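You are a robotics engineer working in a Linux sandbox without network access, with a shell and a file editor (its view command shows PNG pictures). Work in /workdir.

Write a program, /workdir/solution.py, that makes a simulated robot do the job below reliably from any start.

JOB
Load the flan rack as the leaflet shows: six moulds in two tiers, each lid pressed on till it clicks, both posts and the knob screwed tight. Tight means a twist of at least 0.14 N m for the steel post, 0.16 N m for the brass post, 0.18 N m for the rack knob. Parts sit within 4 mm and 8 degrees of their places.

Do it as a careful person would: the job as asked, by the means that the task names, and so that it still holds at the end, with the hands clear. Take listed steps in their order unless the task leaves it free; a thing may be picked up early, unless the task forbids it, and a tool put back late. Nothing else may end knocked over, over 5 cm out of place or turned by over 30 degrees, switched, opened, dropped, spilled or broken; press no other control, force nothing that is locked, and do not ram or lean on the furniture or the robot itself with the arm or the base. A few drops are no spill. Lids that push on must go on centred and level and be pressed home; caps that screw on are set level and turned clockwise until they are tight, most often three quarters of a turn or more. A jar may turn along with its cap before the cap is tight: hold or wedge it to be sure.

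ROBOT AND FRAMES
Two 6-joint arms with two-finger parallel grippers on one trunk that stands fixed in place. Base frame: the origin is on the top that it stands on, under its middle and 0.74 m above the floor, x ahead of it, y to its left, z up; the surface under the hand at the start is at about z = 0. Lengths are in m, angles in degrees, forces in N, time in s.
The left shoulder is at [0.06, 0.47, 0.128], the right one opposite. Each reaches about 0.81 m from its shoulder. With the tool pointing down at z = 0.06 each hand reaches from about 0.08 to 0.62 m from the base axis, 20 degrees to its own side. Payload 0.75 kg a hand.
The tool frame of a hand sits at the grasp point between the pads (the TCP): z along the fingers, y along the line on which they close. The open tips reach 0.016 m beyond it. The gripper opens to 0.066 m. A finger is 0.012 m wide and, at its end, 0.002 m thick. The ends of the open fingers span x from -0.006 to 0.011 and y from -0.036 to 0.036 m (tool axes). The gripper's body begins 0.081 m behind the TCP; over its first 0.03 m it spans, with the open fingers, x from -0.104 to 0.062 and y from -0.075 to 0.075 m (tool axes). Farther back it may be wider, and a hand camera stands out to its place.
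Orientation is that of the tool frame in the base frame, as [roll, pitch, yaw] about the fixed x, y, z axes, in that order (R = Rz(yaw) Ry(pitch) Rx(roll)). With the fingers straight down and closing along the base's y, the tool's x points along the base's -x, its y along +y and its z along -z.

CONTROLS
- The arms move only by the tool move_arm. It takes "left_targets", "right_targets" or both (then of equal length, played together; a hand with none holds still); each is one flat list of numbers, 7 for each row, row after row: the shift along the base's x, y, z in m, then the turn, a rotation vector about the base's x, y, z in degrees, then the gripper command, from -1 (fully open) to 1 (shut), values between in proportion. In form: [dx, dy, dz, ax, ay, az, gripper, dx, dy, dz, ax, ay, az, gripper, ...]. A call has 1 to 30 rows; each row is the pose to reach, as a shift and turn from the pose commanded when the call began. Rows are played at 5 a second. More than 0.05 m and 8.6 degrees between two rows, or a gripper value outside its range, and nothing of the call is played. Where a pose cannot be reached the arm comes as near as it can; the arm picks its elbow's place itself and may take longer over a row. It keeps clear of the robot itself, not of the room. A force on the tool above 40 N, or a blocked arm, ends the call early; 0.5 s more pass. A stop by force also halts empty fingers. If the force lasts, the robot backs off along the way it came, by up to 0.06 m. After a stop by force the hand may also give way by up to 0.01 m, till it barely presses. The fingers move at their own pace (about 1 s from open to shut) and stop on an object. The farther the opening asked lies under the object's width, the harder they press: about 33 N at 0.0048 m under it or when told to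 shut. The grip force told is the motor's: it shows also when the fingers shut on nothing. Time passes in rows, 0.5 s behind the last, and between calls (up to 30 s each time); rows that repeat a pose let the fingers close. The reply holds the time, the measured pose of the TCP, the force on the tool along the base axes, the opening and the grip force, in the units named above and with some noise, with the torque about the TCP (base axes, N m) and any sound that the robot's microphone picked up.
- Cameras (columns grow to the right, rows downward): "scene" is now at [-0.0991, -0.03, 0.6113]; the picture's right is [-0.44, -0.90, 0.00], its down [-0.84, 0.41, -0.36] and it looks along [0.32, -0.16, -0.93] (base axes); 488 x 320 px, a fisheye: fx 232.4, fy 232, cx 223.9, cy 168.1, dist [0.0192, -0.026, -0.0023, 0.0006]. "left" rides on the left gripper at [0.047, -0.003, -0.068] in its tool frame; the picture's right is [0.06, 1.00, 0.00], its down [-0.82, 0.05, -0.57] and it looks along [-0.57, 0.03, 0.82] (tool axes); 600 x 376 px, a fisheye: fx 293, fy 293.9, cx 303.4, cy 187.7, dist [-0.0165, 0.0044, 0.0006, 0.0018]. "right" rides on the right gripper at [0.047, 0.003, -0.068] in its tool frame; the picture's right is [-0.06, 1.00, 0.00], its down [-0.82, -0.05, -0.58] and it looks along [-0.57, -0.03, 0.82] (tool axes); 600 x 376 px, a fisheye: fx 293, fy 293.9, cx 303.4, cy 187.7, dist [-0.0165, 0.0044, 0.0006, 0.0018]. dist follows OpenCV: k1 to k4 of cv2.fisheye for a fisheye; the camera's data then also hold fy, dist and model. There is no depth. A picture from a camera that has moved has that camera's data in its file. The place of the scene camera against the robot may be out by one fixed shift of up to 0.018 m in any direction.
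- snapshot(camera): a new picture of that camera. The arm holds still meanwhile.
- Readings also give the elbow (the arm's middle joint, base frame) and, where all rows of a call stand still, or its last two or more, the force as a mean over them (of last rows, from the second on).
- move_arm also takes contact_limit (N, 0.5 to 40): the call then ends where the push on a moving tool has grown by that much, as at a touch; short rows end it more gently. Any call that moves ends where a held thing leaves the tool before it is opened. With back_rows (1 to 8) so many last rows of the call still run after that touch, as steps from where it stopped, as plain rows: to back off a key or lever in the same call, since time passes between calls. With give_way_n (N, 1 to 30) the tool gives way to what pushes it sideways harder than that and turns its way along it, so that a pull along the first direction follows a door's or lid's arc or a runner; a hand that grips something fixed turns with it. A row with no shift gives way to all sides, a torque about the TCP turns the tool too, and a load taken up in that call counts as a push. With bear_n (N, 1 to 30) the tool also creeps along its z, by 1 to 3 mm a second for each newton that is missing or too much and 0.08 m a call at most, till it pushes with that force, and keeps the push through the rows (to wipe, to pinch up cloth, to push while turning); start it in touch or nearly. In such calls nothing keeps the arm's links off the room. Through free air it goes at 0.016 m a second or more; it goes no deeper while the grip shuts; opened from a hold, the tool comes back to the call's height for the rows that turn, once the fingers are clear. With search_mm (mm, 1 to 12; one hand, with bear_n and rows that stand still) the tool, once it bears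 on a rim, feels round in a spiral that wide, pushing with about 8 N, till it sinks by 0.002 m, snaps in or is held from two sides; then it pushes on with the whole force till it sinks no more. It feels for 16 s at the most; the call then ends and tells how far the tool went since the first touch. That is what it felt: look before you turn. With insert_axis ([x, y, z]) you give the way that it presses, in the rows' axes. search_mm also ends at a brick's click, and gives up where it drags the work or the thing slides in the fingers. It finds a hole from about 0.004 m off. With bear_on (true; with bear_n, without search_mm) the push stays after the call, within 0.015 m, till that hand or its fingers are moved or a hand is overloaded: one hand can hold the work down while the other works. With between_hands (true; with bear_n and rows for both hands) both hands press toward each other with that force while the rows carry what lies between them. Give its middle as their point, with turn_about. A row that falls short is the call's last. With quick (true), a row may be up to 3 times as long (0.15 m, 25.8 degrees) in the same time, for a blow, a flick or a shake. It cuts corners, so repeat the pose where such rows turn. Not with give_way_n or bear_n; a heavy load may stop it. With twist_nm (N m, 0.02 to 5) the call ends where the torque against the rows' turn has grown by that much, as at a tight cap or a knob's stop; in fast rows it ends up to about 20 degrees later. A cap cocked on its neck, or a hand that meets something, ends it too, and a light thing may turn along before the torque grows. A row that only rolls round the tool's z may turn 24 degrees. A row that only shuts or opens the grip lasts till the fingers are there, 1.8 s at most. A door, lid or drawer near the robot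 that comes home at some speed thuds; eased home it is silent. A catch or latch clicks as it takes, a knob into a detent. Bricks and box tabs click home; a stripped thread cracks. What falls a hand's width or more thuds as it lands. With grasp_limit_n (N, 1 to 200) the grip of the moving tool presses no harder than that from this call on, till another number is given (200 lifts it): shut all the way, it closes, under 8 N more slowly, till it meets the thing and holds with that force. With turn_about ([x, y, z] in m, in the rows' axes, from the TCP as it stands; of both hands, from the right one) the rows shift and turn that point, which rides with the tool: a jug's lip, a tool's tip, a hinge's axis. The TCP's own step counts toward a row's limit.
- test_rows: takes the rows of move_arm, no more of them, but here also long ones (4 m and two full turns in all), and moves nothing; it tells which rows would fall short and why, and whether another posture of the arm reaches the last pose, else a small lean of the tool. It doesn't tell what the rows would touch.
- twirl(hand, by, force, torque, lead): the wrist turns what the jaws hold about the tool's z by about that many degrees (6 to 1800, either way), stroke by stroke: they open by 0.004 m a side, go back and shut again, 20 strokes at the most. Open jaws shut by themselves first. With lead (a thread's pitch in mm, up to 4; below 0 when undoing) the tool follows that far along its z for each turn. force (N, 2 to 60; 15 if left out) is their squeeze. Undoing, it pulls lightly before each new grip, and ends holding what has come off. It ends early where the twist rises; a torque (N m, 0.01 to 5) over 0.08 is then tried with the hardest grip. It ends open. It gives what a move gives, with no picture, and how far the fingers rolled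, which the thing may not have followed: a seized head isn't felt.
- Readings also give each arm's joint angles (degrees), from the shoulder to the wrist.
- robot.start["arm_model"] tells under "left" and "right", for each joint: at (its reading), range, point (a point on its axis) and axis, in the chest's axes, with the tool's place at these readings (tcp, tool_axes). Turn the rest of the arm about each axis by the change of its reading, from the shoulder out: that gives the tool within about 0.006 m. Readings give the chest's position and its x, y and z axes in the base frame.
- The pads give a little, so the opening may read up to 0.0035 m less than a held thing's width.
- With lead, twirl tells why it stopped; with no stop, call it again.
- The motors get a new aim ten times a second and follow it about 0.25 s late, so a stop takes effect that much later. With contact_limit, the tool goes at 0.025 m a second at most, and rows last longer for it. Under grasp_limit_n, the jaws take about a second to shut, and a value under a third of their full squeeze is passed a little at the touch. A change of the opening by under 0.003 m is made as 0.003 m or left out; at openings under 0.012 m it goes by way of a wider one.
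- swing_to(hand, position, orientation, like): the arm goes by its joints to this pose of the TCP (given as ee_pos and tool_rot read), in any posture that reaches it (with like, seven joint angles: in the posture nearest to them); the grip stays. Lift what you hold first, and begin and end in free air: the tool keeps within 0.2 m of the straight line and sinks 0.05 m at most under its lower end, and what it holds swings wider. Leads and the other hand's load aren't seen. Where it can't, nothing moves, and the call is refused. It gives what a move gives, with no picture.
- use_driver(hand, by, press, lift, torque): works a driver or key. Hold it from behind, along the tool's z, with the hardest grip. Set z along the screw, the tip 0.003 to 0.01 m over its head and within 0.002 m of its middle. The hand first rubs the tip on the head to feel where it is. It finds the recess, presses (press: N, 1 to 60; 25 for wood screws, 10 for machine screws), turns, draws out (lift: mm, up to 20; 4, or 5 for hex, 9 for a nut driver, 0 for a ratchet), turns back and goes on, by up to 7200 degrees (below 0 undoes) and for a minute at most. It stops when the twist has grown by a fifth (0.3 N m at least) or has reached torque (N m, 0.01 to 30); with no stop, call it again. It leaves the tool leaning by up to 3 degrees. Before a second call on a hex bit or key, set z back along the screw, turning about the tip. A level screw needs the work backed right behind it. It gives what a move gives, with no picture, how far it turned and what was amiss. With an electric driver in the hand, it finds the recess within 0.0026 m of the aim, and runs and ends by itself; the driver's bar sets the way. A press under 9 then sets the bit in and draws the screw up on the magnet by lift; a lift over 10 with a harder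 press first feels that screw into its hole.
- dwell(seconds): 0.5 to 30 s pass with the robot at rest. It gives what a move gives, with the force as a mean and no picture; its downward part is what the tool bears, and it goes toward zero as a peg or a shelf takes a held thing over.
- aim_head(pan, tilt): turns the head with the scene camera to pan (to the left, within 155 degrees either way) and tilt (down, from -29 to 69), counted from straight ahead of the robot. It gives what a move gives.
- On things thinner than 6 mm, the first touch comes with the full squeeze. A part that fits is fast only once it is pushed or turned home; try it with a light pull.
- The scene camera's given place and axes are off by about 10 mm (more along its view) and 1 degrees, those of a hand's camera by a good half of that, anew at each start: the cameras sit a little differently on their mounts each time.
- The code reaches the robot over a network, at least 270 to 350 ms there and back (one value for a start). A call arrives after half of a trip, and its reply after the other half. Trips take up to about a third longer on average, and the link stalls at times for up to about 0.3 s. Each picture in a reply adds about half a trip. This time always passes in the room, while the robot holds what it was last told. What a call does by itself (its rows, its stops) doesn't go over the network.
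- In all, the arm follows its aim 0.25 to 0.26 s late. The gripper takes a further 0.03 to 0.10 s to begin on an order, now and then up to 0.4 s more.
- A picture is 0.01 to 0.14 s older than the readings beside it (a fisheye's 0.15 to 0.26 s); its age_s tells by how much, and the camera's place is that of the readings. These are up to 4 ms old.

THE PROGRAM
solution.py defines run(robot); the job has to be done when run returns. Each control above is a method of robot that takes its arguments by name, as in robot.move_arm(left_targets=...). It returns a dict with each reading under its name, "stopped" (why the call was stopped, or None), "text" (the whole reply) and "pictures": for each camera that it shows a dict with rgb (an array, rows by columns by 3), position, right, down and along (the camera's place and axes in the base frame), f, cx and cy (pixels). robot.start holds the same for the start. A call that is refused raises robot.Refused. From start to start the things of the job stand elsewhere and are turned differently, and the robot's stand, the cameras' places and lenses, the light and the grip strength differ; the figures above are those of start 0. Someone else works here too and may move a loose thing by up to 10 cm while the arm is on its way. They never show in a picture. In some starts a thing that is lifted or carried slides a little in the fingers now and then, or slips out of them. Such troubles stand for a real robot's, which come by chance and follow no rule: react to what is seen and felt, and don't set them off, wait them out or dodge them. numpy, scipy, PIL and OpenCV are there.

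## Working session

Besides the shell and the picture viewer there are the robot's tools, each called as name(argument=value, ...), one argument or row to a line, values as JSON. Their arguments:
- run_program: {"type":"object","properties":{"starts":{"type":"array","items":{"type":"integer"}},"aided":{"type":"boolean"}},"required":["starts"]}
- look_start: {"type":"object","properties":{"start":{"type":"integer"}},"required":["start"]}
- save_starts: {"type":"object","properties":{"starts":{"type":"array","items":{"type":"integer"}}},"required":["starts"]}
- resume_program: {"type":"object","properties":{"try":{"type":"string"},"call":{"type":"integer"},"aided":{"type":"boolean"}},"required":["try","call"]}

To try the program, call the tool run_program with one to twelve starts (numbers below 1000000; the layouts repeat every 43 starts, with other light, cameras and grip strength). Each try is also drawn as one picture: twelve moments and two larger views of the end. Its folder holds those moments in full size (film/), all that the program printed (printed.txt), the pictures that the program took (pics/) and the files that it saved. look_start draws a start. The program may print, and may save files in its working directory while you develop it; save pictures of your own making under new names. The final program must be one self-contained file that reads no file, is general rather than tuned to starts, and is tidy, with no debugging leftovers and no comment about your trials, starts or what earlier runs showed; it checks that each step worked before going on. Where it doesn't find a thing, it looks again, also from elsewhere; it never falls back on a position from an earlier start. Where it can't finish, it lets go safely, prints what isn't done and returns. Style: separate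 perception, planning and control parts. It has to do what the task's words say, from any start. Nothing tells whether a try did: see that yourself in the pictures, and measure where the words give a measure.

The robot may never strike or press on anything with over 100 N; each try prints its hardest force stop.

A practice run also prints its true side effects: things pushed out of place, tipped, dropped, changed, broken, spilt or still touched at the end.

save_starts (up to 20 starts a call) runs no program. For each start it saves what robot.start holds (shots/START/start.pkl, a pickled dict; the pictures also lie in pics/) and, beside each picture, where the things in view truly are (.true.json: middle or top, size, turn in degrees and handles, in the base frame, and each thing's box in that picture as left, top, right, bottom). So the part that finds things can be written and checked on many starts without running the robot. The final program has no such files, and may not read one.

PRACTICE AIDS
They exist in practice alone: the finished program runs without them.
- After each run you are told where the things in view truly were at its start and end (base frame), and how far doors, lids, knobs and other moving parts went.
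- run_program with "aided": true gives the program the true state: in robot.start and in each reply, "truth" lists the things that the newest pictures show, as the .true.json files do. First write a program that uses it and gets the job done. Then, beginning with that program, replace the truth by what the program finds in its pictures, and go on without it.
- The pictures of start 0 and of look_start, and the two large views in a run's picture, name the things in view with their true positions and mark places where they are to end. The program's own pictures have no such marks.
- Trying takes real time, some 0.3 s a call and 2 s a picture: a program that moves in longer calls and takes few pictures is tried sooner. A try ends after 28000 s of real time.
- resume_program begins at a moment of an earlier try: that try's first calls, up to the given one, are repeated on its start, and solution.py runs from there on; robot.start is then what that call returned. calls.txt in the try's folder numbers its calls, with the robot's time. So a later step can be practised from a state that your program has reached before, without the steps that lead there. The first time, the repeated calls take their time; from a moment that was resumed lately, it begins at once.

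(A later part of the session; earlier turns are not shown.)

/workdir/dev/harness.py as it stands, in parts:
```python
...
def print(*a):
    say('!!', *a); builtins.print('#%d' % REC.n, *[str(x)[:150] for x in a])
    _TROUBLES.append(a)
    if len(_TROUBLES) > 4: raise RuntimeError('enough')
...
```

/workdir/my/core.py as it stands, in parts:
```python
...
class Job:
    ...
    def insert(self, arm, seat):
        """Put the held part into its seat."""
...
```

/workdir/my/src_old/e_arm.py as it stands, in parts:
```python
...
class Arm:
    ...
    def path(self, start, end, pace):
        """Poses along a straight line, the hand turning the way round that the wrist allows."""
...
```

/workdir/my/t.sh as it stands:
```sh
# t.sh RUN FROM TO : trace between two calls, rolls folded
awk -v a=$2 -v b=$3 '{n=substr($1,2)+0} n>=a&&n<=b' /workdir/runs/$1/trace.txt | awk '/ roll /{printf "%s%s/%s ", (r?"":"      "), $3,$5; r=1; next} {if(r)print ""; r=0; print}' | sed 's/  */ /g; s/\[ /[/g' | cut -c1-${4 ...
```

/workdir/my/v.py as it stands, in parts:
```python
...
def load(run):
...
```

run_program(
  starts=[3,1,2,4,6,8],
  aided=true,
)

```text
start 3: the program ran to its end; ended at 1746 s after 1021 calls; force stops 0; side effects: none; picture: runs/017_start3/film.png
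truly, at the start (base frame, m): flan rack base middle [0.379, -0.065, 0.013], turned 3.0 degrees; flan mould middle [0.233, 0.34, 0.027], turned -90.0 degrees; flan mould middle [0.233, 0.25, 0.027], turned -90.0 degrees; flan mould middle [0.22, 0.157, 0.027], turned 129.0 degrees; flan mould middle [0.298, 0.1, 0.027], turned -90.0 degrees; flan mould middle [0.385, 0.089, 0.027], turned -136.0 degrees; flan mould middle [0.468, 0.1, 0.027], turned -90.0 degrees; rack shelf middle [0.406, 0.282, 0.013], turned -90.0 degrees; rack cover middle [0.406, -0.422, 0.013], turned -90.0 degrees; mould lid middle [0.233, -0.48, 0.017], turned -90.0 degrees; mould lid middle [0.233, -0.39, 0.017], turned -90.0 degrees; mould lid middle [0.053, -0.198, 0.011], turned 118.0 degrees; mould lid middle [0.298, -0.24, 0.017], turned -90.0 degrees; mould lid middle [0.384, -0.24, 0.017], turned -90.0 degrees; mould lid middle [0.468, -0.24, 0.017], turned -90.0 degrees; steel post middle [0.312, 0.168, 0.052], turned -90.0 degrees
truly, at the end (base frame, m): flan rack base middle [0.379, -0.065, 0.013], turned 2.0 degrees; flan mould middle [0.38, -0.121, 0.106], turned -131.0 degrees; flan mould middle [0.382, -0.122, 0.035], turned -129.0 degrees; flan mould middle [0.427, -0.037, 0.106], turned 110.0 degrees; flan mould middle [0.427, -0.036, 0.035], turned -110.0 degrees; flan mould middle [0.33, -0.039, 0.035], turned -151.0 degrees; flan mould middle [0.33, -0.038, 0.106], turned -118.0 degrees; rack shelf middle [0.379, -0.066, 0.089], turned 121.0 degrees; rack cover middle [0.379, -0.066, 0.16], turned -59.0 degrees; mould lid middle [0.38, -0.121, 0.132], turned -33.0 degrees; mould lid middle [0.427, -0.037, 0.132], turned -77.0 degrees; mould lid middle [0.33, -0.039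, 0.062], turned -68.0 degrees; mould lid middle [0.33, -0.038, 0.132], turned -73.0 degrees; brass post middle [0.379, -0.065, 0.136], turned 134.0 degrees; rack knob middle [0.379, -0.065, 0.181], turned -85.0 degrees; lid tray middle [0.348, -0.36, 0.006], turned -90.0 degrees
#1021 The rack is loaded.

start 1: the program ran to its end; ended at 1896 s after 1078 calls; force stops 0; side effects: none; picture: runs/017_start1/film.png
truly, at the start (base frame, m): flan rack base middle [0.325, -0.072, 0.013], turned -98.0 degrees; flan mould middle [0.15, 0.274, 0.021], turned -119.0 degrees; flan mould middle [0.233, 0.25, 0.027], turned -90.0 degrees; flan mould middle [0.215, 0.149, 0.027], turned 97.0 degrees; flan mould middle [0.298, 0.1, 0.027], turned -90.0 degrees; flan mould middle [0.384, 0.1, 0.027], turned -90.0 degrees; flan mould middle [0.468, 0.1, 0.027], turned -90.0 degrees; rack shelf middle [0.406, 0.282, 0.013], turned -90.0 degrees; rack cover middle [0.406, -0.422, 0.013], turned -90.0 degrees; mould lid middle [0.233, -0.48, 0.017], turned -90.0 degrees; mould lid middle [0.233, -0.39, 0.017], turned -90.0 degrees; mould lid middle [0.118, -0.235, 0.011], turned 148.0 degrees; mould lid middle [0.298, -0.24, 0.017], turned -90.0 degrees; mould lid middle [0.384, -0.24, 0.017], turned -90.0 degrees; mould lid middle [0.468, -0.24, 0.017], turned -90.0 degrees; steel post middle [0.312, 0.168, 0.052], turned -90.0 degrees
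truly, at the end (base frame, m): flan rack base middle [0.327, -0.077, 0.013], turned -102.0 degrees; flan mould middle [0.344, -0.131, 0.106], turned -132.0 degrees; flan mould middle [0.364, -0.035, 0.035], turned -100.0 degrees; flan mould middle [0.272, -0.066, 0.035], turned 86.0 degrees; flan mould middle [0.365, -0.036, 0.106], turned -120.0 degrees; flan mould middle [0.344, -0.129, 0.035], turned -150.0 degrees; flan mould middle [0.273, -0.065, 0.106], turned -132.0 degrees; rack shelf middle [0.327, -0.077, 0.089], turned -103.0 degrees; rack cover middle [0.327, -0.077, 0.16], turned -44.0 degrees; mould lid middle [0.365, -0.036, 0.132], turned -3.0 degrees; mould lid middle [0.272, -0.066, 0.062], turned -61.0 degrees; mould lid middle [0.344, -0.131, 0.132], turned -7.0 degrees; mould lid middle [0.344, -0.129, 0.062], turned -112.0 degrees; mould lid middle [0.273, -0.065, 0.132], turned -63.0 degrees; brass post middle [0.327, -0.077, 0.136], turned -137.0 degrees; rack knob middle [0.327, -0.077, 0.181], turned -81.0 degrees
#133 Trouble: the mould is not where it was seen.
#303 Trouble: the right arm was stopped: stopped in row 6 (right hand): the held thing left the tool; the commanded pose is now the measured one.
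#867 Trouble: the cover is not where it was seen.
#1078 The rack is loaded.

start 2: the program ran to its end; ended at 1748 s after 1057 calls; force stops 0; side effects: none; picture: runs/017_start2/film.png
truly, at the start (base frame, m): flan rack base middle [0.293, -0.055, 0.013], turned 89.0 degrees; flan mould middle [0.097, 0.264, 0.021], turned 36.0 degrees; flan mould middle [0.24, 0.281, 0.027], turned -19.0 degrees; flan mould middle [0.233, 0.16, 0.027], turned -90.0 degrees; flan mould middle [0.298, 0.083, 0.027], turned 109.0 degrees; flan mould middle [0.384, 0.1, 0.027], turned -90.0 degrees; flan mould middle [0.468, 0.1, 0.027], turned -90.0 degrees; rack shelf middle [0.406, 0.282, 0.013], turned -90.0 degrees; rack cover middle [0.406, -0.422, 0.013], turned -90.0 degrees; mould lid middle [0.264, -0.469, 0.017], turned 174.0 degrees; mould lid middle [0.233, -0.39, 0.017], turned -90.0 degrees; mould lid middle [0.156, -0.209, 0.011], turned 178.0 degrees; mould lid middle [0.298, -0.24, 0.017], turned -90.0 degrees; mould lid middle [0.384, -0.24, 0.017], turned -90.0 degrees; mould lid middle [0.468, -0.24, 0.017], turned -90.0 degrees; steel post middle [0.312, 0.168, 0.052], turned -90.0 degrees
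truly, at the end (base frame, m): flan rack base middle [0.293, -0.055, 0.013], turned 89.0 degrees; flan mould middle [0.349, -0.058, 0.106], turned -6.0 degrees; flan mould middle [0.268, -0.004, 0.106], turned -32.0 degrees; flan mould middle [0.264, -0.103, 0.035], turned -106.0 degrees; flan mould middle [0.266, -0.006, 0.035], turned -110.0 degrees; flan mould middle [0.262, -0.102, 0.106], turned 167.0 degrees; rack shelf middle [0.292, -0.055, 0.089], turned -153.0 degrees; rack cover middle [0.294, -0.055, 0.16], turned -29.0 degrees; mould lid middle [0.266, -0.006, 0.062], turned -119.0 degrees; mould lid middle [0.264, -0.103, 0.062], turned -61.0 degrees; mould lid middle [0.349, -0.058, 0.132], turned -85.0 degrees; mould lid middle [0.268, -0.004, 0.132], turned -66.0 degrees; mould lid middle [0.262, -0.102, 0.132], turned -35.0 degrees; brass post middle [0.293, -0.055, 0.136], turned -74.0 degrees; rack knob middle [0.293, -0.055, 0.181], turned -73.0 degrees; lid tray middle [0.348, -0.36, 0.006], turned -90.0 degrees
#1057 The rack is loaded.

start 4: the program ran to its end; ended at 1800 s after 970 calls; force stops 0; side effects: none; picture: runs/017_start4/film.png
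truly, at the start (base frame, m): flan rack base middle [0.322, -0.122, 0.013], turned -99.0 degrees; flan mould middle [0.103, 0.187, 0.021], turned 84.0 degrees; flan mould middle [0.233, 0.223, 0.027], turned 69.0 degrees; flan mould middle [0.221, 0.105, 0.027], turned -118.0 degrees; flan mould middle [0.298, 0.05, 0.027], turned -90.0 degrees; flan mould middle [0.457, 0.043, 0.027], turned -120.0 degrees; flan mould middle [0.545, 0.17, 0.021], turned 175.0 degrees; rack shelf middle [0.406, 0.232, 0.013], turned -90.0 degrees; rack cover middle [0.406, -0.472, 0.013], turned -90.0 degrees; mould lid middle [0.233, -0.53, 0.017], turned -90.0 degrees; mould lid middle [0.233, -0.44, 0.017], turned -90.0 degrees; mould lid middle [0.127, -0.298, 0.011], turned 1.0 degrees; mould lid middle [0.298, -0.29, 0.017], turned -90.0 degrees; mould lid middle [0.384, -0.29, 0.017], turned -90.0 degrees; mould lid middle [0.468, -0.29, 0.017], turned -90.0 degrees; steel post middle [0.312, 0.118, 0.052], turned -90.0 degrees
truly, at the end (base frame, m): flan rack base middle [0.322, -0.122, 0.013], turned -99.0 degrees; flan mould middle [0.267, -0.114, 0.035], turned 71.0 degrees; flan mould middle [0.358, -0.077, 0.106], turned -25.0 degrees; flan mould middle [0.342, -0.174, 0.035], turned -148.0 degrees; flan mould middle [0.357, -0.079, 0.035], turned -96.0 degrees; flan mould middle [0.268, -0.114, 0.106], turned 133.0 degrees; flan mould middle [0.344, -0.173, 0.106], turned 167.0 degrees; rack shelf middle [0.323, -0.122, 0.089], turned -98.0 degrees; rack cover middle [0.393, -0.41, 0.03], turned -78.0 degrees; mould lid middle [0.267, -0.114, 0.062], turned 3.0 degrees; mould lid middle [0.357, -0.079, 0.062], turned -27.0 degrees; mould lid middle [0.358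, -0.077, 0.132], turned 3.0 degrees; mould lid middle [0.344, -0.173, 0.132], turned -48.0 degrees; mould lid middle [0.342, -0.174, 0.062], turned -66.0 degrees; mould lid middle [0.268, -0.114, 0.132], turned -59.0 degrees; brass post middle [0.322, -0.122, 0.136], turned -63.0 degrees
#832 Trouble: the right arm was stopped: stopped in row 7 (right hand): the held thing left the tool; the commanded pose is now the measured one.
#868 Trouble: the cover is not where it was seen.
#902 Trouble: the cover is not where it was seen.
#936 Trouble: the cover is not where it was seen.
#970 Trouble: the cover is not where it was seen.
ing of the above exception, another exception occurred:

Traceback (most recent call last):
  File "solution.py", line 2119, in run
    try: _job(REC)
         ~~~~^^^^^
  File "solution.py", line 1950, in run
    job.work()
    ~~~~~~~~^^
  File "solution.py", line 2033, in outer
    r = inner(self, *a, **kw)
  File "solution.py", line 1938, in work
    print('Trouble: %s.' % trouble)
    ~~~~~^^^^^^^^^^^^^^^^^^^^^^^^^^
  File "solution.py", line 1984, in print
    if len(_TROUBLES) > 4: raise RuntimeError('enough')
                           ^^^^^^^^^^^^^^^^^^^^^^^^^^^^
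RuntimeError: enough

start 6: the program ran to its end; ended at 2126 s after 1274 calls; force stops 0; side effects: none; picture: runs/017_start6/film.png
truly, at the start (base frame, m): flan rack base middle [0.351, -0.064, 0.013], turned -172.0 degrees; flan mould middle [0.233, 0.34, 0.027], turned -90.0 degrees; flan mould middle [0.233, 0.25, 0.027], turned -90.0 degrees; flan mould middle [0.233, 0.16, 0.027], turned -90.0 degrees; flan mould middle [0.298, 0.1, 0.027], turned -90.0 degrees; flan mould middle [0.376, 0.143, 0.027], turned 71.0 degrees; flan mould middle [0.468, 0.1, 0.027], turned -90.0 degrees; rack shelf middle [0.406, 0.282, 0.013], turned -90.0 degrees; rack cover middle [0.406, -0.422, 0.013], turned -90.0 degrees; mould lid middle [0.233, -0.48, 0.017], turned -90.0 degrees; mould lid middle [0.233, -0.39, 0.017], turned -90.0 degrees; mould lid middle [0.136, -0.194, 0.011], turned -147.0 degrees; mould lid middle [0.298, -0.24, 0.017], turned -90.0 degrees; mould lid middle [0.384, -0.24, 0.017], turned -90.0 degrees; mould lid middle [0.468, -0.24, 0.017], turned -90.0 degrees; steel post middle [0.312, 0.168, 0.052], turned -90.0 degrees
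truly, at the end (base frame, m): flan rack base middle [0.35, -0.062, 0.013], turned -173.0 degrees; flan mould middle [0.343, -0.006, 0.035], turned -114.0 degrees; flan mould middle [0.306, -0.095, 0.035], turned -143.0 degrees; flan mould middle [0.342, -0.007, 0.106], turned 59.0 degrees; flan mould middle [0.305, -0.096, 0.106], turned 166.0 degrees; rack shelf middle [0.35, -0.062, 0.089], turned -173.0 degrees; rack cover middle [0.351, -0.061, 0.16], turned -51.0 degrees; mould lid middle [0.342, -0.007, 0.132], turned -7.0 degrees; mould lid middle [0.306, -0.095, 0.062], turned -64.0 degrees; mould lid middle [0.343, -0.006, 0.062], turned -64.0 degrees; mould lid middle [0.305, -0.096, 0.132], turned -36.0 degrees; rack knob middle [0.35, -0.062, 0.181], turned -78.0 degrees; lid tray middle [0.348, -0.36, 0.006], turned -90.0 degrees; yellow t-shirt middle [0.391, 0.518, 0.037], its own corners (two of the hem, then the upper outer ends) [[0.388, 0.522, 0.029], [0.397, 0.513, 0.006], [0.413, 0.587, 0.006], [0.402, 0.438, 0.026]], the middle of its top edge [0.453, 0.522, 0.01], 21% lying open; mould tray middle [0.348, 0.22, 0.006], turned -90.0 degrees; white wash basket middle [0.398, 0.525, 0.04], turned 0.0 degrees
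#378 Trouble: the right arm was stopped: stopped in row 1 (right hand): the held thing left the tool; the commanded pose is now the measured one.
#501 Trouble: the right arm was stopped: stopped in row 6 (right hand): the held thing left the tool; the commanded pose is now the measured one.
#1012 Trouble: the right arm was stopped: stopped in row 6 (right hand): the held thing left the tool; the commanded pose is now the measured one.
#1274 The rack is loaded.

start 8: the program ran to its end; ended at 1424 s after 774 calls; force stops 0; side effects: none; picture: runs/017_start8/film.png
truly, at the start (base frame, m): flan rack base middle [0.287, -0.082, 0.013], turned -180.0 degrees; flan mould middle [0.072, 0.225, 0.021], turned 112.0 degrees; flan mould middle [0.251, 0.268, 0.027], turned 53.0 degrees; flan mould middle [0.163, 0.169, 0.021], turned -25.0 degrees; flan mould middle [0.292, 0.084, 0.027], turned -64.0 degrees; flan mould middle [0.384, 0.1, 0.027], turned -90.0 degrees; flan mould middle [0.468, 0.1, 0.027], turned -90.0 degrees; rack shelf middle [0.406, 0.282, 0.013], turned -90.0 degrees; rack cover middle [0.406, -0.422, 0.013], turned -90.0 degrees; mould lid middle [0.233, -0.48, 0.017], turned -90.0 degrees; mould lid middle [0.233, -0.39, 0.017], turned -90.0 degrees; mould lid middle [0.126, -0.273, 0.011], turned -5.0 degrees; mould lid middle [0.298, -0.24, 0.017], turned -90.0 degrees; mould lid middle [0.384, -0.24, 0.017], turned -90.0 degrees; mould lid middle [0.468, -0.24, 0.017], turned -90.0 degrees; steel post middle [0.312, 0.168, 0.052], turned -90.0 degrees
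truly, at the end (base frame, m): flan rack base middle [0.287, -0.082, 0.013], turned -180.0 degrees; flan mould middle [0.072, 0.225, 0.021], turned 112.0 degrees; flan mould middle [0.334, -0.113, 0.106], turned -51.0 degrees; flan mould middle [0.286, -0.026, 0.035], turned -111.0 degrees; flan mould middle [0.29, -0.026, 0.106], turned -143.0 degrees; rack shelf middle [0.287, -0.082, 0.089], turned 177.0 degrees; rack cover middle [0.406, -0.422, 0.013], turned -90.0 degrees; mould lid middle [0.233, -0.48, 0.017], turned -90.0 degrees; mould lid middle [0.286, -0.026, 0.062], turned -33.0 degrees; mould lid middle [0.298, -0.24, 0.017], turned -90.0 degrees; mould lid middle [0.468, -0.24, 0.017], turned -90.0 degrees; brass post middle [0.287, -0.082, 0.136], turned -60.0 degrees; yellow t-shirt middle [0.391, 0.518, 0.037], its own corners (two of the hem, then the upper outer ends) [[0.388, 0.522, 0.029], [0.397, 0.513, 0.006], [0.413, 0.587, 0.006], [0.402, 0.438, 0.026]], the middle of its top edge [0.453, 0.522, 0.01], 21% lying open; mould tray middle [0.348, 0.22, 0.006], turned -90.0 degrees; white wash basket middle [0.398, 0.525, 0.04], turned 0.0 degrees; lid tray middle [0.348, -0.36, 0.006], turned -90.0 degrees
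#655 Trouble: no mould is in view.
#684 Trouble: no mould is in view.
#714 Trouble: no mould is in view.
#744 Trouble: no mould is in view.
#774 Trouble: no mould is in view.
ing of the above exception, another exception occurred:

Traceback (most recent call last):
  File "solution.py", line 2119, in run
    try: _job(REC)
         ~~~~^^^^^
  File "solution.py", line 1950, in run
    job.work()
    ~~~~~~~~^^
  File "solution.py", line 2033, in outer
    r = inner(self, *a, **kw)
  File "solution.py", line 1938, in work
    print('Trouble: %s.' % trouble)
    ~~~~~^^^^^^^^^^^^^^^^^^^^^^^^^^
  File "solution.py", line 1984, in print
    if len(_TROUBLES) > 4: raise RuntimeError('enough')
                           ^^^^^^^^^^^^^^^^^^^^^^^^^^^^
RuntimeError: enough
```

```bash
cd /workdir && cp -r src my/src_017 && python my/rel.py 017_start3 017_start1 017_start2 017_start4 017_start6 017_start8 | sed 's/\[[^]]*\]//g' | cut -c1-420; echo; for x in "1 285 306" "4 820 836" "6 362 382" "6 488 504" "6 1000 1015"; do set -- $x; echo "== $1"; sh my/t.sh 017_start$1 $2 $3 170 | tail -9; done
```

```text
017_start3
  #440 s2 p-85 b3; #441 s2 p-84 b3; #442 s2 p-85 b3; #597 s1 p-85 b3; #616 s-1 p-86 b3; #864 s-1 c6 p-86 b3; #994 s0 c7 p-85 b2; #995 s0 c7 p-86 b2; #1012 s0 c6 p-86 b2; #1013 s0 c4 p-86 b2; #1014 s-1 c2 p-86 b2; #1015 s-1 c1 p-86 b2; #1016 s-1 c-1 p-86 b2
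017_start1
  #491 s0 p3 b-98; #558 s1 p4 b-99; #589 s0 p3 b-99; #590 s1 p4 b-102; #635 s0 p4 b-102; #914 s0 c9 p4 b-102; #915 s0 c10 p4 b-102; #955 s0 c9 p4 b-102; #956 s0 c10 p4 b-102; #957 s0 c9 p4 b-102; #1068 s0 c8 p4 b-102; #1069 s0 c6 p4 b-102; #1070 s0 c3 p4 b-102; #1071 s0 c1 p4 b-102; #1072 s-1 c0 p4 b-102; #1073 s-1 c-2 p4 b-102
017_start2
  #409 s2 p133 b89; #554 s1 p133 b89; #574 s0 p132 b89; #593 s-1 p132 b89; #615 s-2 p132 b89; #875 s-2 c7 p132 b89; #876 s-2 c6 p132 b89; #1050 s-2 c5 p132 b89; #1051 s-2 c4 p132 b89; #1052 s-2 c2 p132 b89; #1053 s-2 c1 p132 b89; #1054 s-2 c2 p132 b89
017_start4
  #440 s1 p31 b-99; #442 s2 p31 b-99; #443 s1 p31 b-99; #481 s2 p31 b-99; #482 s1 p31 b-99; #488 s2 p31 b-99; #489 s1 p31 b-99
017_start6
  #480 s2 p9 b-173; #778 s1 p9 b-173; #1069 s1 c10 p9 b-173; #1265 s1 c8 p9 b-173; #1266 s1 c6 p9 b-173; #1267 s1 c5 p9 b-173; #1268 s0 c3 p9 b-173; #1269 s0 c2 p9 b-173
017_start8
  #434 s2 p20 b-180; #569 s-3 p15 b-180

== 1
#292 sight_rack rack shot 292 sup 0.50 122 d [-0.3 -1.5 0.9] [-0. -0.5 1. ]
#292 preview seat shift [0. 0. 0.]
#294 sight steel post shot 294 sup 0.68 73 d [0. -0.9 3.2] [0.1 0.2 -0. ]
#296 sight steel post shot 296 sup 0.79 85 d [0. 0.1 -1.8] [0.1 0.4 -0. ]
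#298 settle n 1 [-0.3 -0. ] z 45.79 tilt [-0.5 -0.3] elbow 82
#300 settle n 1 [0.2 -0.1] z 0.78 tilt [0.2 0.1] elbow 87
#302 shut gap 18.10 N 31.60
#303 > move_arm stopped in row 6 (right hand): the held thing left the tool; the commanded pose is now the measured one
#303 !! Trouble: the right arm was stopped: stopped in row 6 (right hand): the held thing left the tool; the commanded pose is now the measured one.
== 4
#822 preview seat shift [0. 0. 0.]
#824 sight cover shot 824 sup 0.74 154 d [12.8 0.5 -1.5] [-0.1 0.1 1.1]
#826 sight cover shot 826 sup 0.77 108 d [0.1 0.1 0.7] [-0.1 0.1 -0.1]
#827 settle n 0 [0.4 -0.5] z 12.23 tilt [0.1 0.3] elbow 115
#828 settle n 0 [0.3 0.1] z -0.90 tilt [0. -0.2] elbow 116
#830 shut gap 21.10 N 33.00
#831 took right cover at [414.9 -471.3 5.2] lean 0 yaw -8 cost 5 true [405. -472.] z 28.0 tilt 0 yaw -90.0
#832 > move_arm stopped in row 7 (right hand): the held thing left the tool; the commanded pose is now the measured one
#832 !! Trouble: the right arm was stopped: stopped in row 7 (right hand): the held thing left the tool; the commanded pose is now the measured one.
== 6
 -108/-0.09 
#363 sight steel post shot 363 sup 0.75 82 d [0.7 0.7 -1. ] [0.3 0.3 -0. ]
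#363 settle n 0 [-0.2 0.2] z 1.89 tilt [0.3 -0.1] elbow 73
#365 shut gap 18.00 N 32.90
#365 regrip h 0.50 N 40 true [350. -65.] z 14.0 tilt 0 yaw -151.0 r 0.0 ang 22.0 dyaw 21.0 base [350. -65.] -172.0 | plate true [350. -65.] z 0.0 tilt 0 yaw -172.0 r 0.0 
 20/0.33 4/0.28 4/0.30 4/0.31 4/0.33 4/0.21 4/0.32 4/0.28 4/0.18 20/0.21 4/0.24 4/0.14 
#378 > move_arm stopped in row 1 (right hand): the held thing left the tool; the commanded pose is now the measured one
#378 !! Trouble: the right arm was stopped: stopped in row 1 (right hand): the held thing left the tool; the commanded pose is now the measured one.
== 6
#488 sight_rack rack shot 488 sup 0.82 252 d [-0.9 0.1 0.5] [0.2 0.1 -0. ]
#488 preview seat shift [0. -0. -0.]
#490 sight brass post shot 490 sup 0.58 60 d [1.6 3.2 -5.1] [-0.3 -0.2 -0. ]
#492 sight brass post shot 492 sup 0.82 89 d [-1.2 0.2 4.7] [0.2 -0. -0. ]
#493 settle n 0 [0.3 -1.1] z 50.21 tilt [0.2 -0.4] elbow 122
#498 settle n 3 [-0.2 -0.5] z 2.71 tilt [0.1 -0.1] elbow 127
#500 shut gap 18.00 N 32.90
#501 > move_arm stopped in row 6 (right hand): the held thing left the tool; the commanded pose is now the measured one
#501 !! Trouble: the right arm was stopped: stopped in row 6 (right hand): the held thing left the tool; the commanded pose is now the measured one.
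== 6
#1001 sight_rack rack shot 1001 sup 0.62 280 d [-0.6 0.3 0.3] [-0. 0.2 0. ]
#1001 preview seat shift [-0. -0. -0.]
#1003 sight cover shot 1003 sup 0.77 155 d [0.2 -0.4 1.2] [0.2 -0.2 -0.7]
#1005 sight cover shot 1005 sup 0.78 112 d [-0. -1.2 0.5] [0.3 -0.3 1.3]
#1007 settle n 1 [-1.1 0.2] z 13.64 tilt [0.1 0.5] elbow 117
#1009 settle n 1 [-0.4 0.4] z -0.52 tilt [0. 0.2] elbow 118
#1011 shut gap 21.10 N 33.60
#1012 > move_arm stopped in row 6 (right hand): the held thing left the tool; the commanded pose is now the measured one
#1012 !! Trouble: the right arm was stopped: stopped in row 6 (right hand): the held thing left the tool; the commanded pose is now the measured one.
```

```bash
cd /workdir && cat src/d_search.py
```

```text
# ======================================================================================
# Perception: locating a part whose place is roughly known
# ======================================================================================
def edge_contrast(picture, edges, frames):
    """For each of many trial frames, how much of an edge shows at each model point (0 to 1)."""
    local = inverse(picture.pose) @ frames
    at = picture.pixels(edges.points @ local[:, :3, :3].transpose(0, 2, 1) + local[:, None, :3, 3])
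    middle = local[len(local) // 2]
    along, outward = (picture.pixels(apply(middle, edges.points + 1e-4 * way))
                      - picture.pixels(apply(middle, edges.points)) for way in (edges.along, edges.outward))
    normal = along[:, ::-1] * [1, -1] / (np.linalg.norm(along, axis=1)[:, None] + 1e-12)
    normal *= np.where((outward * normal).sum(1) < 0, -1.5, 1.5)[:, None]
    image = picture.softened(edges.channel)
    outside, inside = picture.sample(image, at + normal), picture.sample(image, at - normal)
    slope = (outside - inside) / 3
    if edges.channel == 'colour':
        slope = np.linalg.norm(slope, axis=-1) / ((outside + inside).mean(-1) / 2 + 10)
    slope = slope * edges.sign if edges.sign else np.abs(slope)
    return np.tanh(np.maximum(slope, 0) / (2 * edges.strength)) * picture.shows(at)


def frame_scores(picture, model, frames, blockers=()):
    """How well the model's edges show in each of the trial frames, which lie near the middle one."""
    middle, eye = frames[len(frames) // 2], picture.pose[:3, 3]
    scores = np.zeros(len(frames))
    for edges in model(apply(inverse(middle), eye)):
        edges = only(edges, ~behind(eye, apply(middle, edges.points), blockers))
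        if len(edges.points):
            scores += edge_contrast(picture, edges, frames).sum(1)
    return scores


def best_frame(picture, model, frames, blockers=()):
    return frames[frame_scores(picture, model, frames, blockers).argmax()]


def shifted_frames(frame, *ranges):
    """The frame at every point of a grid of shifts along the base's axes."""
    shifts = np.stack(np.meshgrid(*ranges, indexing='ij'), -1).reshape(-1, 3)
    frames = np.tile(frame, (len(shifts), 1, 1))
    frames[:, :3, 3] += shifts
    return frames


def locate(picture, model, guess, sigma, blockers=(), reaches=(4, 3, 2, 2)):
    eye = picture.pose[:3, 3]
    return fit_edges(picture, model, guess, sigma, reaches, lambda points: behind(eye, points, blockers))


def with_pattern(picture, kind, frame, sigma, blockers=(), reaches=(4, 3, 2, 2)):
    """Locate a plate whose middle is known, turning it so that its rings and holes lie on those in the picture."""
    guesses = []
    for middle in span(kind.period / 2, 15 * DEG)[1:]:
        frames = np.array([turned(frame, middle + yaw) for yaw in span(7.5 * DEG, 0.75 * DEG)])
        scores = frame_scores(picture, kind.edges, frames, blockers)
        guesses.append((scores.max() - scores.mean(), frames[scores.argmax()]))
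    guesses.sort(key=lambda guess: -guess[0])
    fit = max((locate(picture, kind.edges, guess, sigma, blockers, reaches) for _, guess in guesses[:2]),
              key=lambda fit: fit.support)
    turn = yaw_of(inverse(frame) @ fit.pose)
    return fit._replace(pose=turned(fit.pose, wrap(turn, kind.period) - turn))


def sight(picture, kind, guess, blockers=(), tilt=0.4 * DEG):
    """Locate a part that stands within a few millimetres of the guess."""
    flat = span(6 * MM, MM)
    guess = best_frame(picture, kind.edges, shifted_frames(guess, flat, flat, span(4.5 * MM, 1.5 * MM)), blockers)
    if kind.period:
        return with_pattern(picture, kind, guess, sigmas(3 * MM, 2 * MM, tilt, 3 * DEG), blockers)
    return locate(picture, kind.edges, guess, sigmas(3 * MM, 2 * MM, tilt), blockers)


def slipped_holds(hold, tips):
    """The hold slid along the pads by every small amount, and tipped between them by each of these angles."""
    slips = np.array(list(product(span(10 * MM, MM), span(12 * MM, MM), tips)))
    pads = TIP - [0, 0, 6 * MM]
    changes = np.tile(np.eye(4), (len(slips), 1, 1))
    changes[:, :3, :3] = Rotation.from_rotvec(slips[:, 2:] * [0, 1, 0]).as_matrix()
    changes[:, :3, 3] = pads - changes[:, :3, :3] @ pads + slips[:, [0, 0, 1]] * [1, 0, 1]
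    return changes @ hold


def sight_held(picture, kind, tool, hold):
    """Locate a part in the fingers. That it has slid, tipped or turned is believed only if it shows clearly."""
    def refined(guess, reaches):
        return locate(picture, kind.held_edges, guess, sigmas(2 * MM, 2 * MM, 2 * DEG), reaches=reaches)

    fit = refined(tool @ hold, (6, 4, 3, 2, 2))
    guesses = [best_frame(picture, kind.held_edges, tool @ slipped_holds(hold, middle + span(3 * DEG, 1.5 * DEG)))
               for middle in span(15 * DEG, 7.5 * DEG)]
    slipped = max((refined(guess, (4, 3, 2, 2)) for guess in guesses), key=lambda fit: fit.support)
    if slipped.support > fit.support + (0.12 if fit.support > 0.5 else 0):
        fit = slipped
    return with_pattern(picture, kind, fit.pose, sigmas(MM, MM, 0.5 * DEG, 3 * DEG)) if kind.period else fit


def sight_rack(picture, rack, blockers=(), guess=None):
    """Locate the base by all that shows of the rack."""
    guess, flat = rack.level_pose() if guess is None else guess, span(9.6 * MM, 1.2 * MM)
    guess = best_frame(picture, rack.edges, shifted_frames(guess, flat, flat, [0]), blockers)
    return locate(picture, rack.edges, guess, sigmas(4 * MM, 3 * MM, 0.5 * DEG, 3 * DEG), blockers, (8, 4, 3, 2, 2))


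def search_rack(picture, rack, blockers):
    """Locate the base of a rack that may have been pushed aside and turned."""
    fit = sight_rack(picture, rack, blockers)
    if fit.support > 0.6:
        return fit
    flat = span(0.11, 3 * MM)
    guess = best_frame(picture, rack.edges, shifted_frames(rack.level_pose(), flat, flat, [0]))
    guess = best_frame(picture, rack.edges, np.array([turned(guess, yaw) for yaw in span(58 * DEG, 2 * DEG)]))
    return max(fit, sight_rack(picture, rack, blockers, guess), key=lambda fit: fit.support)


# ======================================================================================
# Perception: searching the table
# ======================================================================================
class Grid:
    """Places on the table, rows along x and columns along y."""

    STEP = 2 * MM

    def __init__(self, low, high):
        xs, ys = (np.arange(a, b, self.STEP) for a, b in zip(low[:2], high))
        self.points = np.stack(np.meshgrid(xs, ys, [0.0], indexing='ij'), -1)[:, :, 0]
        self.shape = self.points.shape[:2]

    def distances(self, centre):
        return np.hypot(self.points[..., 0] - centre[0], self.points[..., 1] - centre[1])

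    def view(self, picture, channel, height):
        """The picture redrawn on the level plane at this height, and where it shows that plane."""
        pixels, eye = picture.project(self.points + height * UP), picture.pose[:3, 3]
        steep = self.distances(eye) < 1.7 * (eye[2] - height)
        return picture.sample(picture.channel(channel), pixels), picture.shows(pixels) & steep


TABLE = Grid((-0.1, -0.7), (0.72, 0.7))

# From above, each part shows discs (heights, radii in mm) that differ from what lies around them.
Look = namedtuple('Look', 'channel contrast heights inside outside')
LOOKS = {
    RINGED: Look('yellow', -0.15, [5], 80, 100),
    BASE: Look('yellow', -0.15, [14], 80, 100),
    SHELF: Look('yellow', -0.15, [2], 80, 100),
    COVER: Look('warm', -0.6, [2], 80, 100),
    MOULD: Look('yellow', 0.3, [41], 20, 32),
    LID: Look('red', 0.6, [5], 24, 36),
    KNOB: Look('shade', -0.6, [22], 8, 26),
    STEEL: Look('yellow', -0.12, [69], 4, 16),
    BRASS: Look('yellow', 0.25, [12, 32, 52], 3, 17),
}


def likeness(pictures, kind, grid, level=TRAY_FLOOR / 2):
    """For each place, how much it looks as if such a part stood there (up to 1)."""
    look = LOOKS[kind]
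    total, weight = np.zeros((2,) + grid.shape, np.float32)
    pad = int(look.outside * MM / grid.STEP) + 2

    def shifted(image, radius, angle):
        row, column = pad + np.round(radius * MM / grid.STEP * heading(angle)[:2]).astype(int)
        return image[row:row + grid.shape[0], column:column + grid.shape[1]]

    for picture, height in product(pictures, look.heights):
        values, seen = grid.view(picture, look.channel, level + height * MM)
        values, seen = (np.pad(image, pad) for image in (cv2.GaussianBlur(values, (0, 0), 1.1) / look.contrast, seen))
        for angle in np.arange(8) * np.pi / 8:
            places = [(radius, angle + half) for half in (0, np.pi) for radius in (look.inside, look.outside)]
            a, beside_a, b, beside_b = (shifted(values, *place) for place in places)
            shown = np.all([shifted(seen, *place) for place in places], axis=0)
            total += shown * np.tanh(np.minimum(a - beside_a, b - beside_b))
            weight += shown
    return total / (weight + 2 * len(look.heights))


def peaks(score, grid, spacing, count, least):
    """The best places on a score map, at least spacing apart."""
    score, found = score.copy(), []
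    while len(found) < count and score.max() > least:
        found.append(grid.points[np.unravel_index(score.argmax(), grid.shape)])
        score[grid.distances(found[-1]) < spacing] = least
    return found


def likeliest_place(picture, kind, near, within):
    """The place near the given one that looks most like such a part, or None."""
    half = within + LOOKS[kind].outside * MM
    grid = Grid(near - half, near + half)
    places = peaks(likeness([picture], kind, grid, near[2]) * (grid.distances(near) < within), grid, 0, 1, 0.15)
    return places[0] + near[2] * UP if places else None


def sight_plate(picture, kind, near, yaw=0.0):
    """Locate a plate from a rough place, with a camera whose tilt may be off."""
    def rim(eye):
        return kind.edges(eye)[:1]

    place = likeliest_place(picture, kind, near, 0.07)
    guess = upright(near if place is None else place, yaw)
    guess = best_frame(picture, rim, shifted_frames(guess, *[span(12 * MM, 2 * MM)] * 3))
    guess = locate(picture, rim, guess, sigmas(10 * MM, 10 * MM, 4 * DEG), reaches=(8, 6, 4, 3)).pose
    return with_pattern(picture, kind, guess, sigmas(10 * MM, 10 * MM, 4 * DEG, 4 * DEG), reaches=(6, 4, 3, 2, 2))


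def best_sighting(pictures, place, sighting):
    """The best fit that sighting(picture) gives in those pictures that show most around the place."""
    around = place + 70 * MM * heading(np.arange(24) * 15 * DEG)
    pictures = sorted(pictures, key=lambda picture: flat_distance(picture.pose[:3, 3], place)
                      - picture.shows(picture.project(around)).mean())
    return max(map(sighting, pictures[:3]), key=lambda fit: fit.support * fit.matches)


def find_plates(pictures):
    """Rough places of the base and the shelf: the two ringed plates, the base nearer the middle."""
    fits, around = [], 50 * MM * heading(np.arange(12) * 30 * DEG)
    for picture in pictures:
        for place in peaks(likeness([picture], RINGED, TABLE), TABLE, 0.15, 3, 0.35):
            is_blue = np.median(picture.sample(picture.channel('warm'), picture.project(place + around))) < -0.15
            if not is_blue:
                fits.append(sight_plate(picture, RINGED, place + TRAY_FLOOR * UP))
    places = []
    for fit in sorted(fits, key=lambda fit: -fit.support):
        if fit.support > 0.5 and all(flat_distance(fit.pose[:3, 3], place) > 0.15 for place in places):
            places.append(fit.pose[:3, 3] * [1, 1, 0])
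    if len(places) < 2:
        raise Trouble('the base and the shelf are not both in view')
    return sorted(places[:2], key=lambda place: abs(place[1]))


def hide_things(pictures, things):
    around = heading(np.arange(24) * 15 * DEG)
    for picture, (frame, radius, low, high) in product(pictures, solids_of(things)):
        rims = np.vstack([(radius + 3 * MM) * around + height * UP for height in (low, high)])
        hull = cv2.convexHull(picture.project(apply(frame, rims)).round().astype(np.int32))
        cv2.fillConvexPoly(picture.hidden, hull, 1)


def depth_in(mask):
    return cv2.distanceTransform(mask.astype(np.uint8), cv2.DIST_L2, 5) * Grid.STEP


def grown(mask, distance):
    """The mask widened by this distance; narrowed if it is negative."""
    return depth_in(~mask) <= distance if distance > 0 else depth_in(mask) > -distance


class Ground:
    """What covers the table: bare wood, trays, or something foreign that has to be kept clear of."""

    def __init__(self, pictures, things):
        seen_by, floor_by, tray_by = np.zeros((3,) + TABLE.shape)
        for camera in {picture.camera for picture in pictures}:
            views = [(*TABLE.view(picture, 'yellow', 3 * MM), TABLE.view(picture, 'red', 3 * MM)[0])
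                     for picture in pictures if picture.camera == camera]
            colours = np.vstack([np.c_[yellow[seen], red[seen]] for yellow, seen, red in views])
            wood = np.median(colours[(colours[:, 0] > 0.38) & (colours[:, 1] > 0.14)], axis=0)
            for yellow, seen, red in views:
                floor = seen & (cv2.blur(yellow, (3, 3)) > wood[0] - 0.2)
                seen_by += seen
                floor_by += floor
                tray_by += floor & (cv2.blur(red, (3, 3)) < wood[1] - 0.17)
        floor = floor_by > 0.4 * seen_by
        tray = floor & (tray_by > 0.5 * floor_by)
        covered = [TABLE.distances(thing.position) < thing.kind.radius + 10 * MM for thing in things]
        labels = cv2.connectedComponents(grown(np.any([floor] + covered, axis=0), -6 * MM).astype(np.uint8))[1]
        self.table = grown(grown(labels == 1 + np.bincount(labels.ravel())[1:].argmax(), 31 * MM), -25 * MM)
        self.tray = grown(grown(tray, -4 * MM), 4 * MM) & self.table
        self.wood = floor & self.table & ~tray
        self.foreign = grown(grown((seen_by > 0) & ~self.table, -10 * MM), 10 * MM)

    def level(self, place, radius):
        """The height of what a part stands on, judged by what lies around it."""
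        around = np.abs(TABLE.distances(place) - radius - 15 * MM) < 5 * MM
        return TRAY_FLOOR if self.tray[around].sum() > self.wood[around].sum() else 0.0


def take_stock(pictures, known):
    """Find the ground and the loose parts, other than those that are known."""
    hide_things(pictures, known)
    free = TABLE.distances((0, 0)) > TRUNK_RADIUS + 20 * MM
    found, ground = [], None
    for kind, count in STOCK.items():
        if kind.twist and ground is None:
            ground = Ground(pictures, known + found)
            free &= grown(ground.table, -8 * MM)
        count -= sum(thing.kind is kind for thing in known)
        places = peaks(likeness(pictures, kind, TABLE) * free, TABLE, 1.8 * kind.radius, count, 0.35) if count else []
        things = [Thing(kind, upright(place + TRAY_FLOOR / 2 * UP)) for place in places]
        for thing in things if kind.period else ():
            fit = best_sighting(pictures, thing.position, partial(sight_plate, kind=kind, near=thing.position))
            thing.pose = turned(thing.pose, yaw_of(fit.pose))
        hide_things(pictures, things)
        found += things
    for thing in found:
        thing.pose[2, 3] = ground.level(thing.position, thing.kind.radius)
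    return ground, found


# ======================================================================================
# Perception: the errors in the arms' readings
# ======================================================================================
def solve_calibration(kin, mount, sightings, height):
    """Joint offsets and camera mount that make several sightings of one plate agree.

    A sighting is the joints' readings and the camera's pose in the plate's frame. Also gives
    the plate's pose.
    """
    first = kin.forward(sightings[0][0]) @ mount @ inverse(sightings[0][1])
    plate = upright([*first[:2, 3], height], yaw_of(first))
    aligned = []
    for q, camera in sightings:
        turn = yaw_of(kin.forward(q) @ mount @ inverse(camera)) - yaw_of(plate)
        aligned.append((q, upright((0, 0, 0), turn - wrap(turn, BASE.period)) @ camera))
    noise = sigmas(0.3 * MM, 0.3 * MM, 0.1 * DEG, 0.1 * DEG)
    prior = np.r_[np.array([0.6, 0.6, 0.6, 2, 2, 2]) * DEG, [0.2 * MM] * 3, np.array([0.15, 0.4, 0.15]) * DEG,
                  sigmas(30 * MM, MM, 1e-5, 1)]

    def misses(scaled):
        x = scaled * prior
        return np.concatenate([step_between(kin.forward(q + x[:6]) @ nudged(mount, x[6:12]),
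                                            nudged(plate, x[12:]) @ camera) / noise
                               for q, camera in aligned] + [scaled])

    result = least_squares(misses, np.zeros(18))
    if np.sqrt(np.mean(result.fun ** 2)) > 2.5:
        raise Trouble('the views of a plate do not agree')
    x = result.x * prior
    return x[:6], nudged(mount, x[6:12]), nudged(plate, x[12:])


def shoulder_errors(shoulders, sightings):
    """The turn of each arm about its shoulder that brings their sightings of the base together."""
    slopes = np.array([[*np.cross(UP, seen[:3, 3] - shoulder)[:2], 1] for shoulder, seen in zip(shoulders, sightings)])
    miss = np.r_[(sightings[1] - sightings[0])[:2, 3], wrap(yaw_of(sightings[1]) - yaw_of(sightings[0]), BASE.period)]
    noise = np.array([2 * MM, 2 * MM, 0.6 * DEG])
    system = np.vstack([slopes.T * [1, -1] / noise[:, None], np.eye(2) / (1.5 * DEG)])
    return np.linalg.lstsq(system, np.r_[miss / noise, 0, 0], rcond=None)[0]
```

```bash
cd /workdir && cat > my/ev.py <<'EOF'
import sys; sys.path.insert(0,'/workdir/my')
from v import *
run,a,b,name=sys.argv[1],int(sys.argv[2]),int(sys.argv[3]),sys.argv[4]
L,C=load(run)
for n in range(a,b+1):
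    l=C.get(n)
    if not l or not l.get('r'): continue
    r,kw=l['r'],l['kw']; s=kw.get('hand') or kw.get('camera') or ('left' if 'left_targets' in kw else 'right')
    T=[t for t in r.get('truth',[]) if t['name']==name]
    if s+'_ee_pos' not in r: continue
    p=np.array(r[s+'_ee_pos']); t=min(T,key=lambda t:np.linalg.norm(np.array(t['centre'])-p),default=None)
    print(n,l['name'][:4],s[0],len(kw.get(s+'_targets',[]))//7,'t %.1f'%r['t'],(p*1e3).round().astype(int),'gap %.1f'%(r[s+'_finger_gap']*1e3),r[s+'_grip_force'],r.get('heard') or '',t and ((np.array(t['centre'])*1e3).round().astype(int),round(t['foot_top_z'][0]*1e3),t['tilt'],t['yaw']))
EOF
python my/ev.py 017_start1 301 308 'steel post'; echo; python my/ev.py 017_start4 830 836 'rack cover'; echo;  python my/ev.py 017_start6 376 381 'steel post'; echo; python my/ev.py 017_start6 500 505 'brass post'; echo; python my/ev.py 017_start6 1011 1016 'rack cover'; sh my/t.sh 017_start4 832 905 200 | cut -c1-200
```

```text
301 move r 1 t 596.3 [145 -21  66] gap 36.5 0.1  (array([144, -20,  46]), 0, 0, -130.0)
302 move r 3 t 598.1 [145 -21  66] gap 18.1 31.6  (array([144, -20,  46]), 0, 1, -131.0)
303 move r 6 t 600.1 [145 -21  87] gap 4.6 31.6  (array([144, -22,  46]), 0, 0, -127.0)
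304 swin r 0 t 601.2 [146 -22  87] gap 4.6 32.5  (array([144, -23,  46]), 0, 0, -127.0)
305 move r 2 t 602.8 [145 -22  87] gap 18.6 0.0  (array([144, -23,  46]), 0, 0, -127.0)
306 move r 8 t 605.3 [145 -22 128] gap 18.6 0.1  (array([144, -23,  46]), 0, 0, -127.0)
307 move r 19 t 610.0 [ 220 -374  239] gap 18.6 0.0  (array([144, -23,  46]), 0, 0, -127.0)
308 move l 10 t 612.9 [102 338 249] gap 65.9 0.2  (array([144, -23,  46]), 0, 0, -127.0)

830 move r 3 t 1508.2 [ 408 -473   25] gap 21.1 33.0  (array([ 406, -472,   13]), 6, 0, -90.0)
831 move r 6 t 1510.5 [ 408 -474   48] gap 21.1 33.1  (array([ 405, -472,   36]), 28, 0, -90.0)
832 move r 20 t 1513.1 [ 380 -360  112] gap 0.0 25.4  (array([ 393, -410,   30]), -2, 12, -78.0)
833 swin r 0 t 1514.2 [ 380 -360  112] gap 0.0 25.0  (array([ 393, -410,   30]), -2, 12, -78.0)
834 move r 2 t 1515.7 [ 380 -360  112] gap 14.0 0.0  (array([ 393, -410,   30]), -2, 12, -78.0)
835 move r 13 t 1519.3 [ 212 -379  242] gap 14.0 0.1  (array([ 393, -410,   30]), -2, 12, -78.0)
836 move l 10 t 1522.2 [133 278 245] gap 65.9 0.0  (array([ 393, -410,   30]), -2, 12, -78.0)

376 move r 1 t 666.5 [356 -65  79] gap 15.2 33.2  (array([350, -64,  60]), 14, 0, -163.0)
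377 move r 1 t 667.5 [356 -66  79] gap 14.9 33.0  (array([350, -64,  60]), 14, 0, -163.0)
378 move r 1 t 669.2 [357 -72  80] gap 0.0 24.9  (array([351, -61,  60]), 14, 0, -164.0)
379 swin r 0 t 670.2 [357 -73  80] gap 0.0 25.0  (array([350, -61,  60]), 14, 0, -164.0)
380 move r 2 t 671.6 [358 -72  80] gap 13.9 0.1  (array([350, -61,  60]), 14, 0, -164.0)
381 move r 10 t 674.4 [358 -71 139] gap 13.9 0.1  (array([350, -61,  60]), 14, 0, -164.0)

500 move r 3 t 902.0 [ 311 -306   60] gap 18.0 32.9  None
501 move r 6 t 903.7 [ 309 -306   81] gap 4.7 32.8  None
502 swin r 0 t 904.7 [ 309 -306   81] gap 4.7 32.9  None
503 move r 2 t 906.1 [ 309 -306   81] gap 18.6 0.0  None
504 move r 8 t 908.5 [ 309 -307  123] gap 18.6 0.1  None
505 move r 11 t 911.5 [ 225 -369  240] gap 18.6 0.0  None

1011 move r 3 t 1722.2 [ 408 -420   26] gap 21.1 33.6  (array([ 406, -421,   13]), 6, 0, -90.0)
1012 move r 6 t 1724.3 [ 408 -421   50] gap 0.0 24.3  (array([ 405, -422,   13]), 6, 0, -91.0)
1013 swin r 0 t 1725.3 [ 407 -421   50] gap 0.0 24.1  (array([ 405, -422,   13]), 6, 0, -91.0)
1014 move r 2 t 1726.8 [ 408 -421   50] gap 13.9 0.1  (array([ 405, -422,   13]), 6, 0, -91.0)
1015 move r 2 t 1728.0 [ 408 -421   57] gap 13.9 0.0  (array([ 405, -422,   13]), 6, 0, -91.0)
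1016 move r 15 t 1731.8 [ 225 -370  240] gap 13.9 0.1  (array([ 405, -422,   13]), 6, 0, -91.0)
#832 > move_arm stopped in row 7 (right hand): the held thing left the tool; the commanded pose is now the measured one
#832 !! Trouble: the right arm was stopped: stopped in row 7 (right hand): the held thing left the tool; the commanded pose is now the measured one.
#864 sight_rack rack shot 862 sup 0.55 311 d [-0.3 1.1 0.1] [0.5 0.4 0.1]
#864 sight_rack rack shot 862 sup 0.55 311 d [-0.3 1.1 0.1] [0.5 0.4 0.1]
#864 sight_rack rack shot 864 sup 0.51 295 d [-0.8 1.4 0.4] [0.3 0.4 -0.2]
#864 sight_rack rack shot 864 sup 0.51 295 d [-0.8 1.4 0.4] [0.3 0.4 -0.2]
#864 sight_rack rack shot 852 sup 0.55 291 d [-2.1 2.3 0.9] [0.2 0.5 0.1]
#864 sight_rack rack shot 852 sup 0.55 290 d [-2.2 2.2 1. ] [0.2 0.5 0. ]
#864 stock cover [418. -412. 6.]; knob [180. 624. 0.] base [330.7 -119. 0.7] 51.46 offsets [-1.3 -0. 0. 1.9 0.3 -3. ] [-0.4 0.1 0.1 1.4 -2.7 -2.9]
#864 === t 1571 cpu 73 put on a cover 2
#864 choose right cover at [418. -412. 6.] lean 0 yaw 14 cost 8 spot None seat [331.7 -120.4 153.7]
#866 sight_rack rack shot 866 sup 0.55 268 d [0.4 -0.9 -0.2] [-0.4 -0.5 -0.1]
#866 preview seat shift [-0. 0. 0.]
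#868 sight cover shot 868 sup 0.18 38 d [4.2 -4.6 6.3] [-0. -0. -8.4]
#868 !! Trouble: the cover is not where it was seen.
#898 sight_rack rack shot 896 sup 0.59 296 d [-1. 0.6 0.3] [0.2 0.5 0. ]
#898 sight_rack rack shot 896 sup 0.59 296 d [-1. 0.6 0.3] [0.2 0.5 0. ]
#898 sight_rack rack shot 888 sup 0.50 141 d [-6.7 -3.6 4.3] [-0.4 0.7 0.4]
#898 sight_rack rack shot 888 sup 0.50 143 d [-6.6 -3.5 4.1] [-0.4 0.7 0.4]
#898 sight_rack rack shot 898 sup 0.52 172 d [-2. 1.1 0.7] [-0.2 0.7 -0.3]
#898 sight_rack rack shot 898 sup 0.52 172 d [-2. 1.1 0.7] [-0.2 0.7 -0.3]
#898 stock cover [414. -410. 6.]; knob [98. -674. 0.] base [330.1 -119.3 0.7] 51.38 offsets [-1.3 -0. 0. 1.9 0.3 -3. ] [-0.4 0.1 0.1 1.4 -2.7 -2.9]
#898 === t 1641 cpu 81 put on a cover 2
#898 choose right cover at [414. -410. 6.] lean 0 yaw 11 cost 7 spot None seat [331. -120.2 153.7]
#900 sight_rack rack shot 900 sup 0.59 288 d [1.1 -0.8 -0.3] [-0.4 -0.4 -0. ]
#900 preview seat shift [0. -0. 0.]
#902 sight cover shot 902 sup 0.14 30 d [6.2 -5.9 4. ] [0. 0. -8.2]
#902 !! Trouble: the cover is not where it was seen.
```

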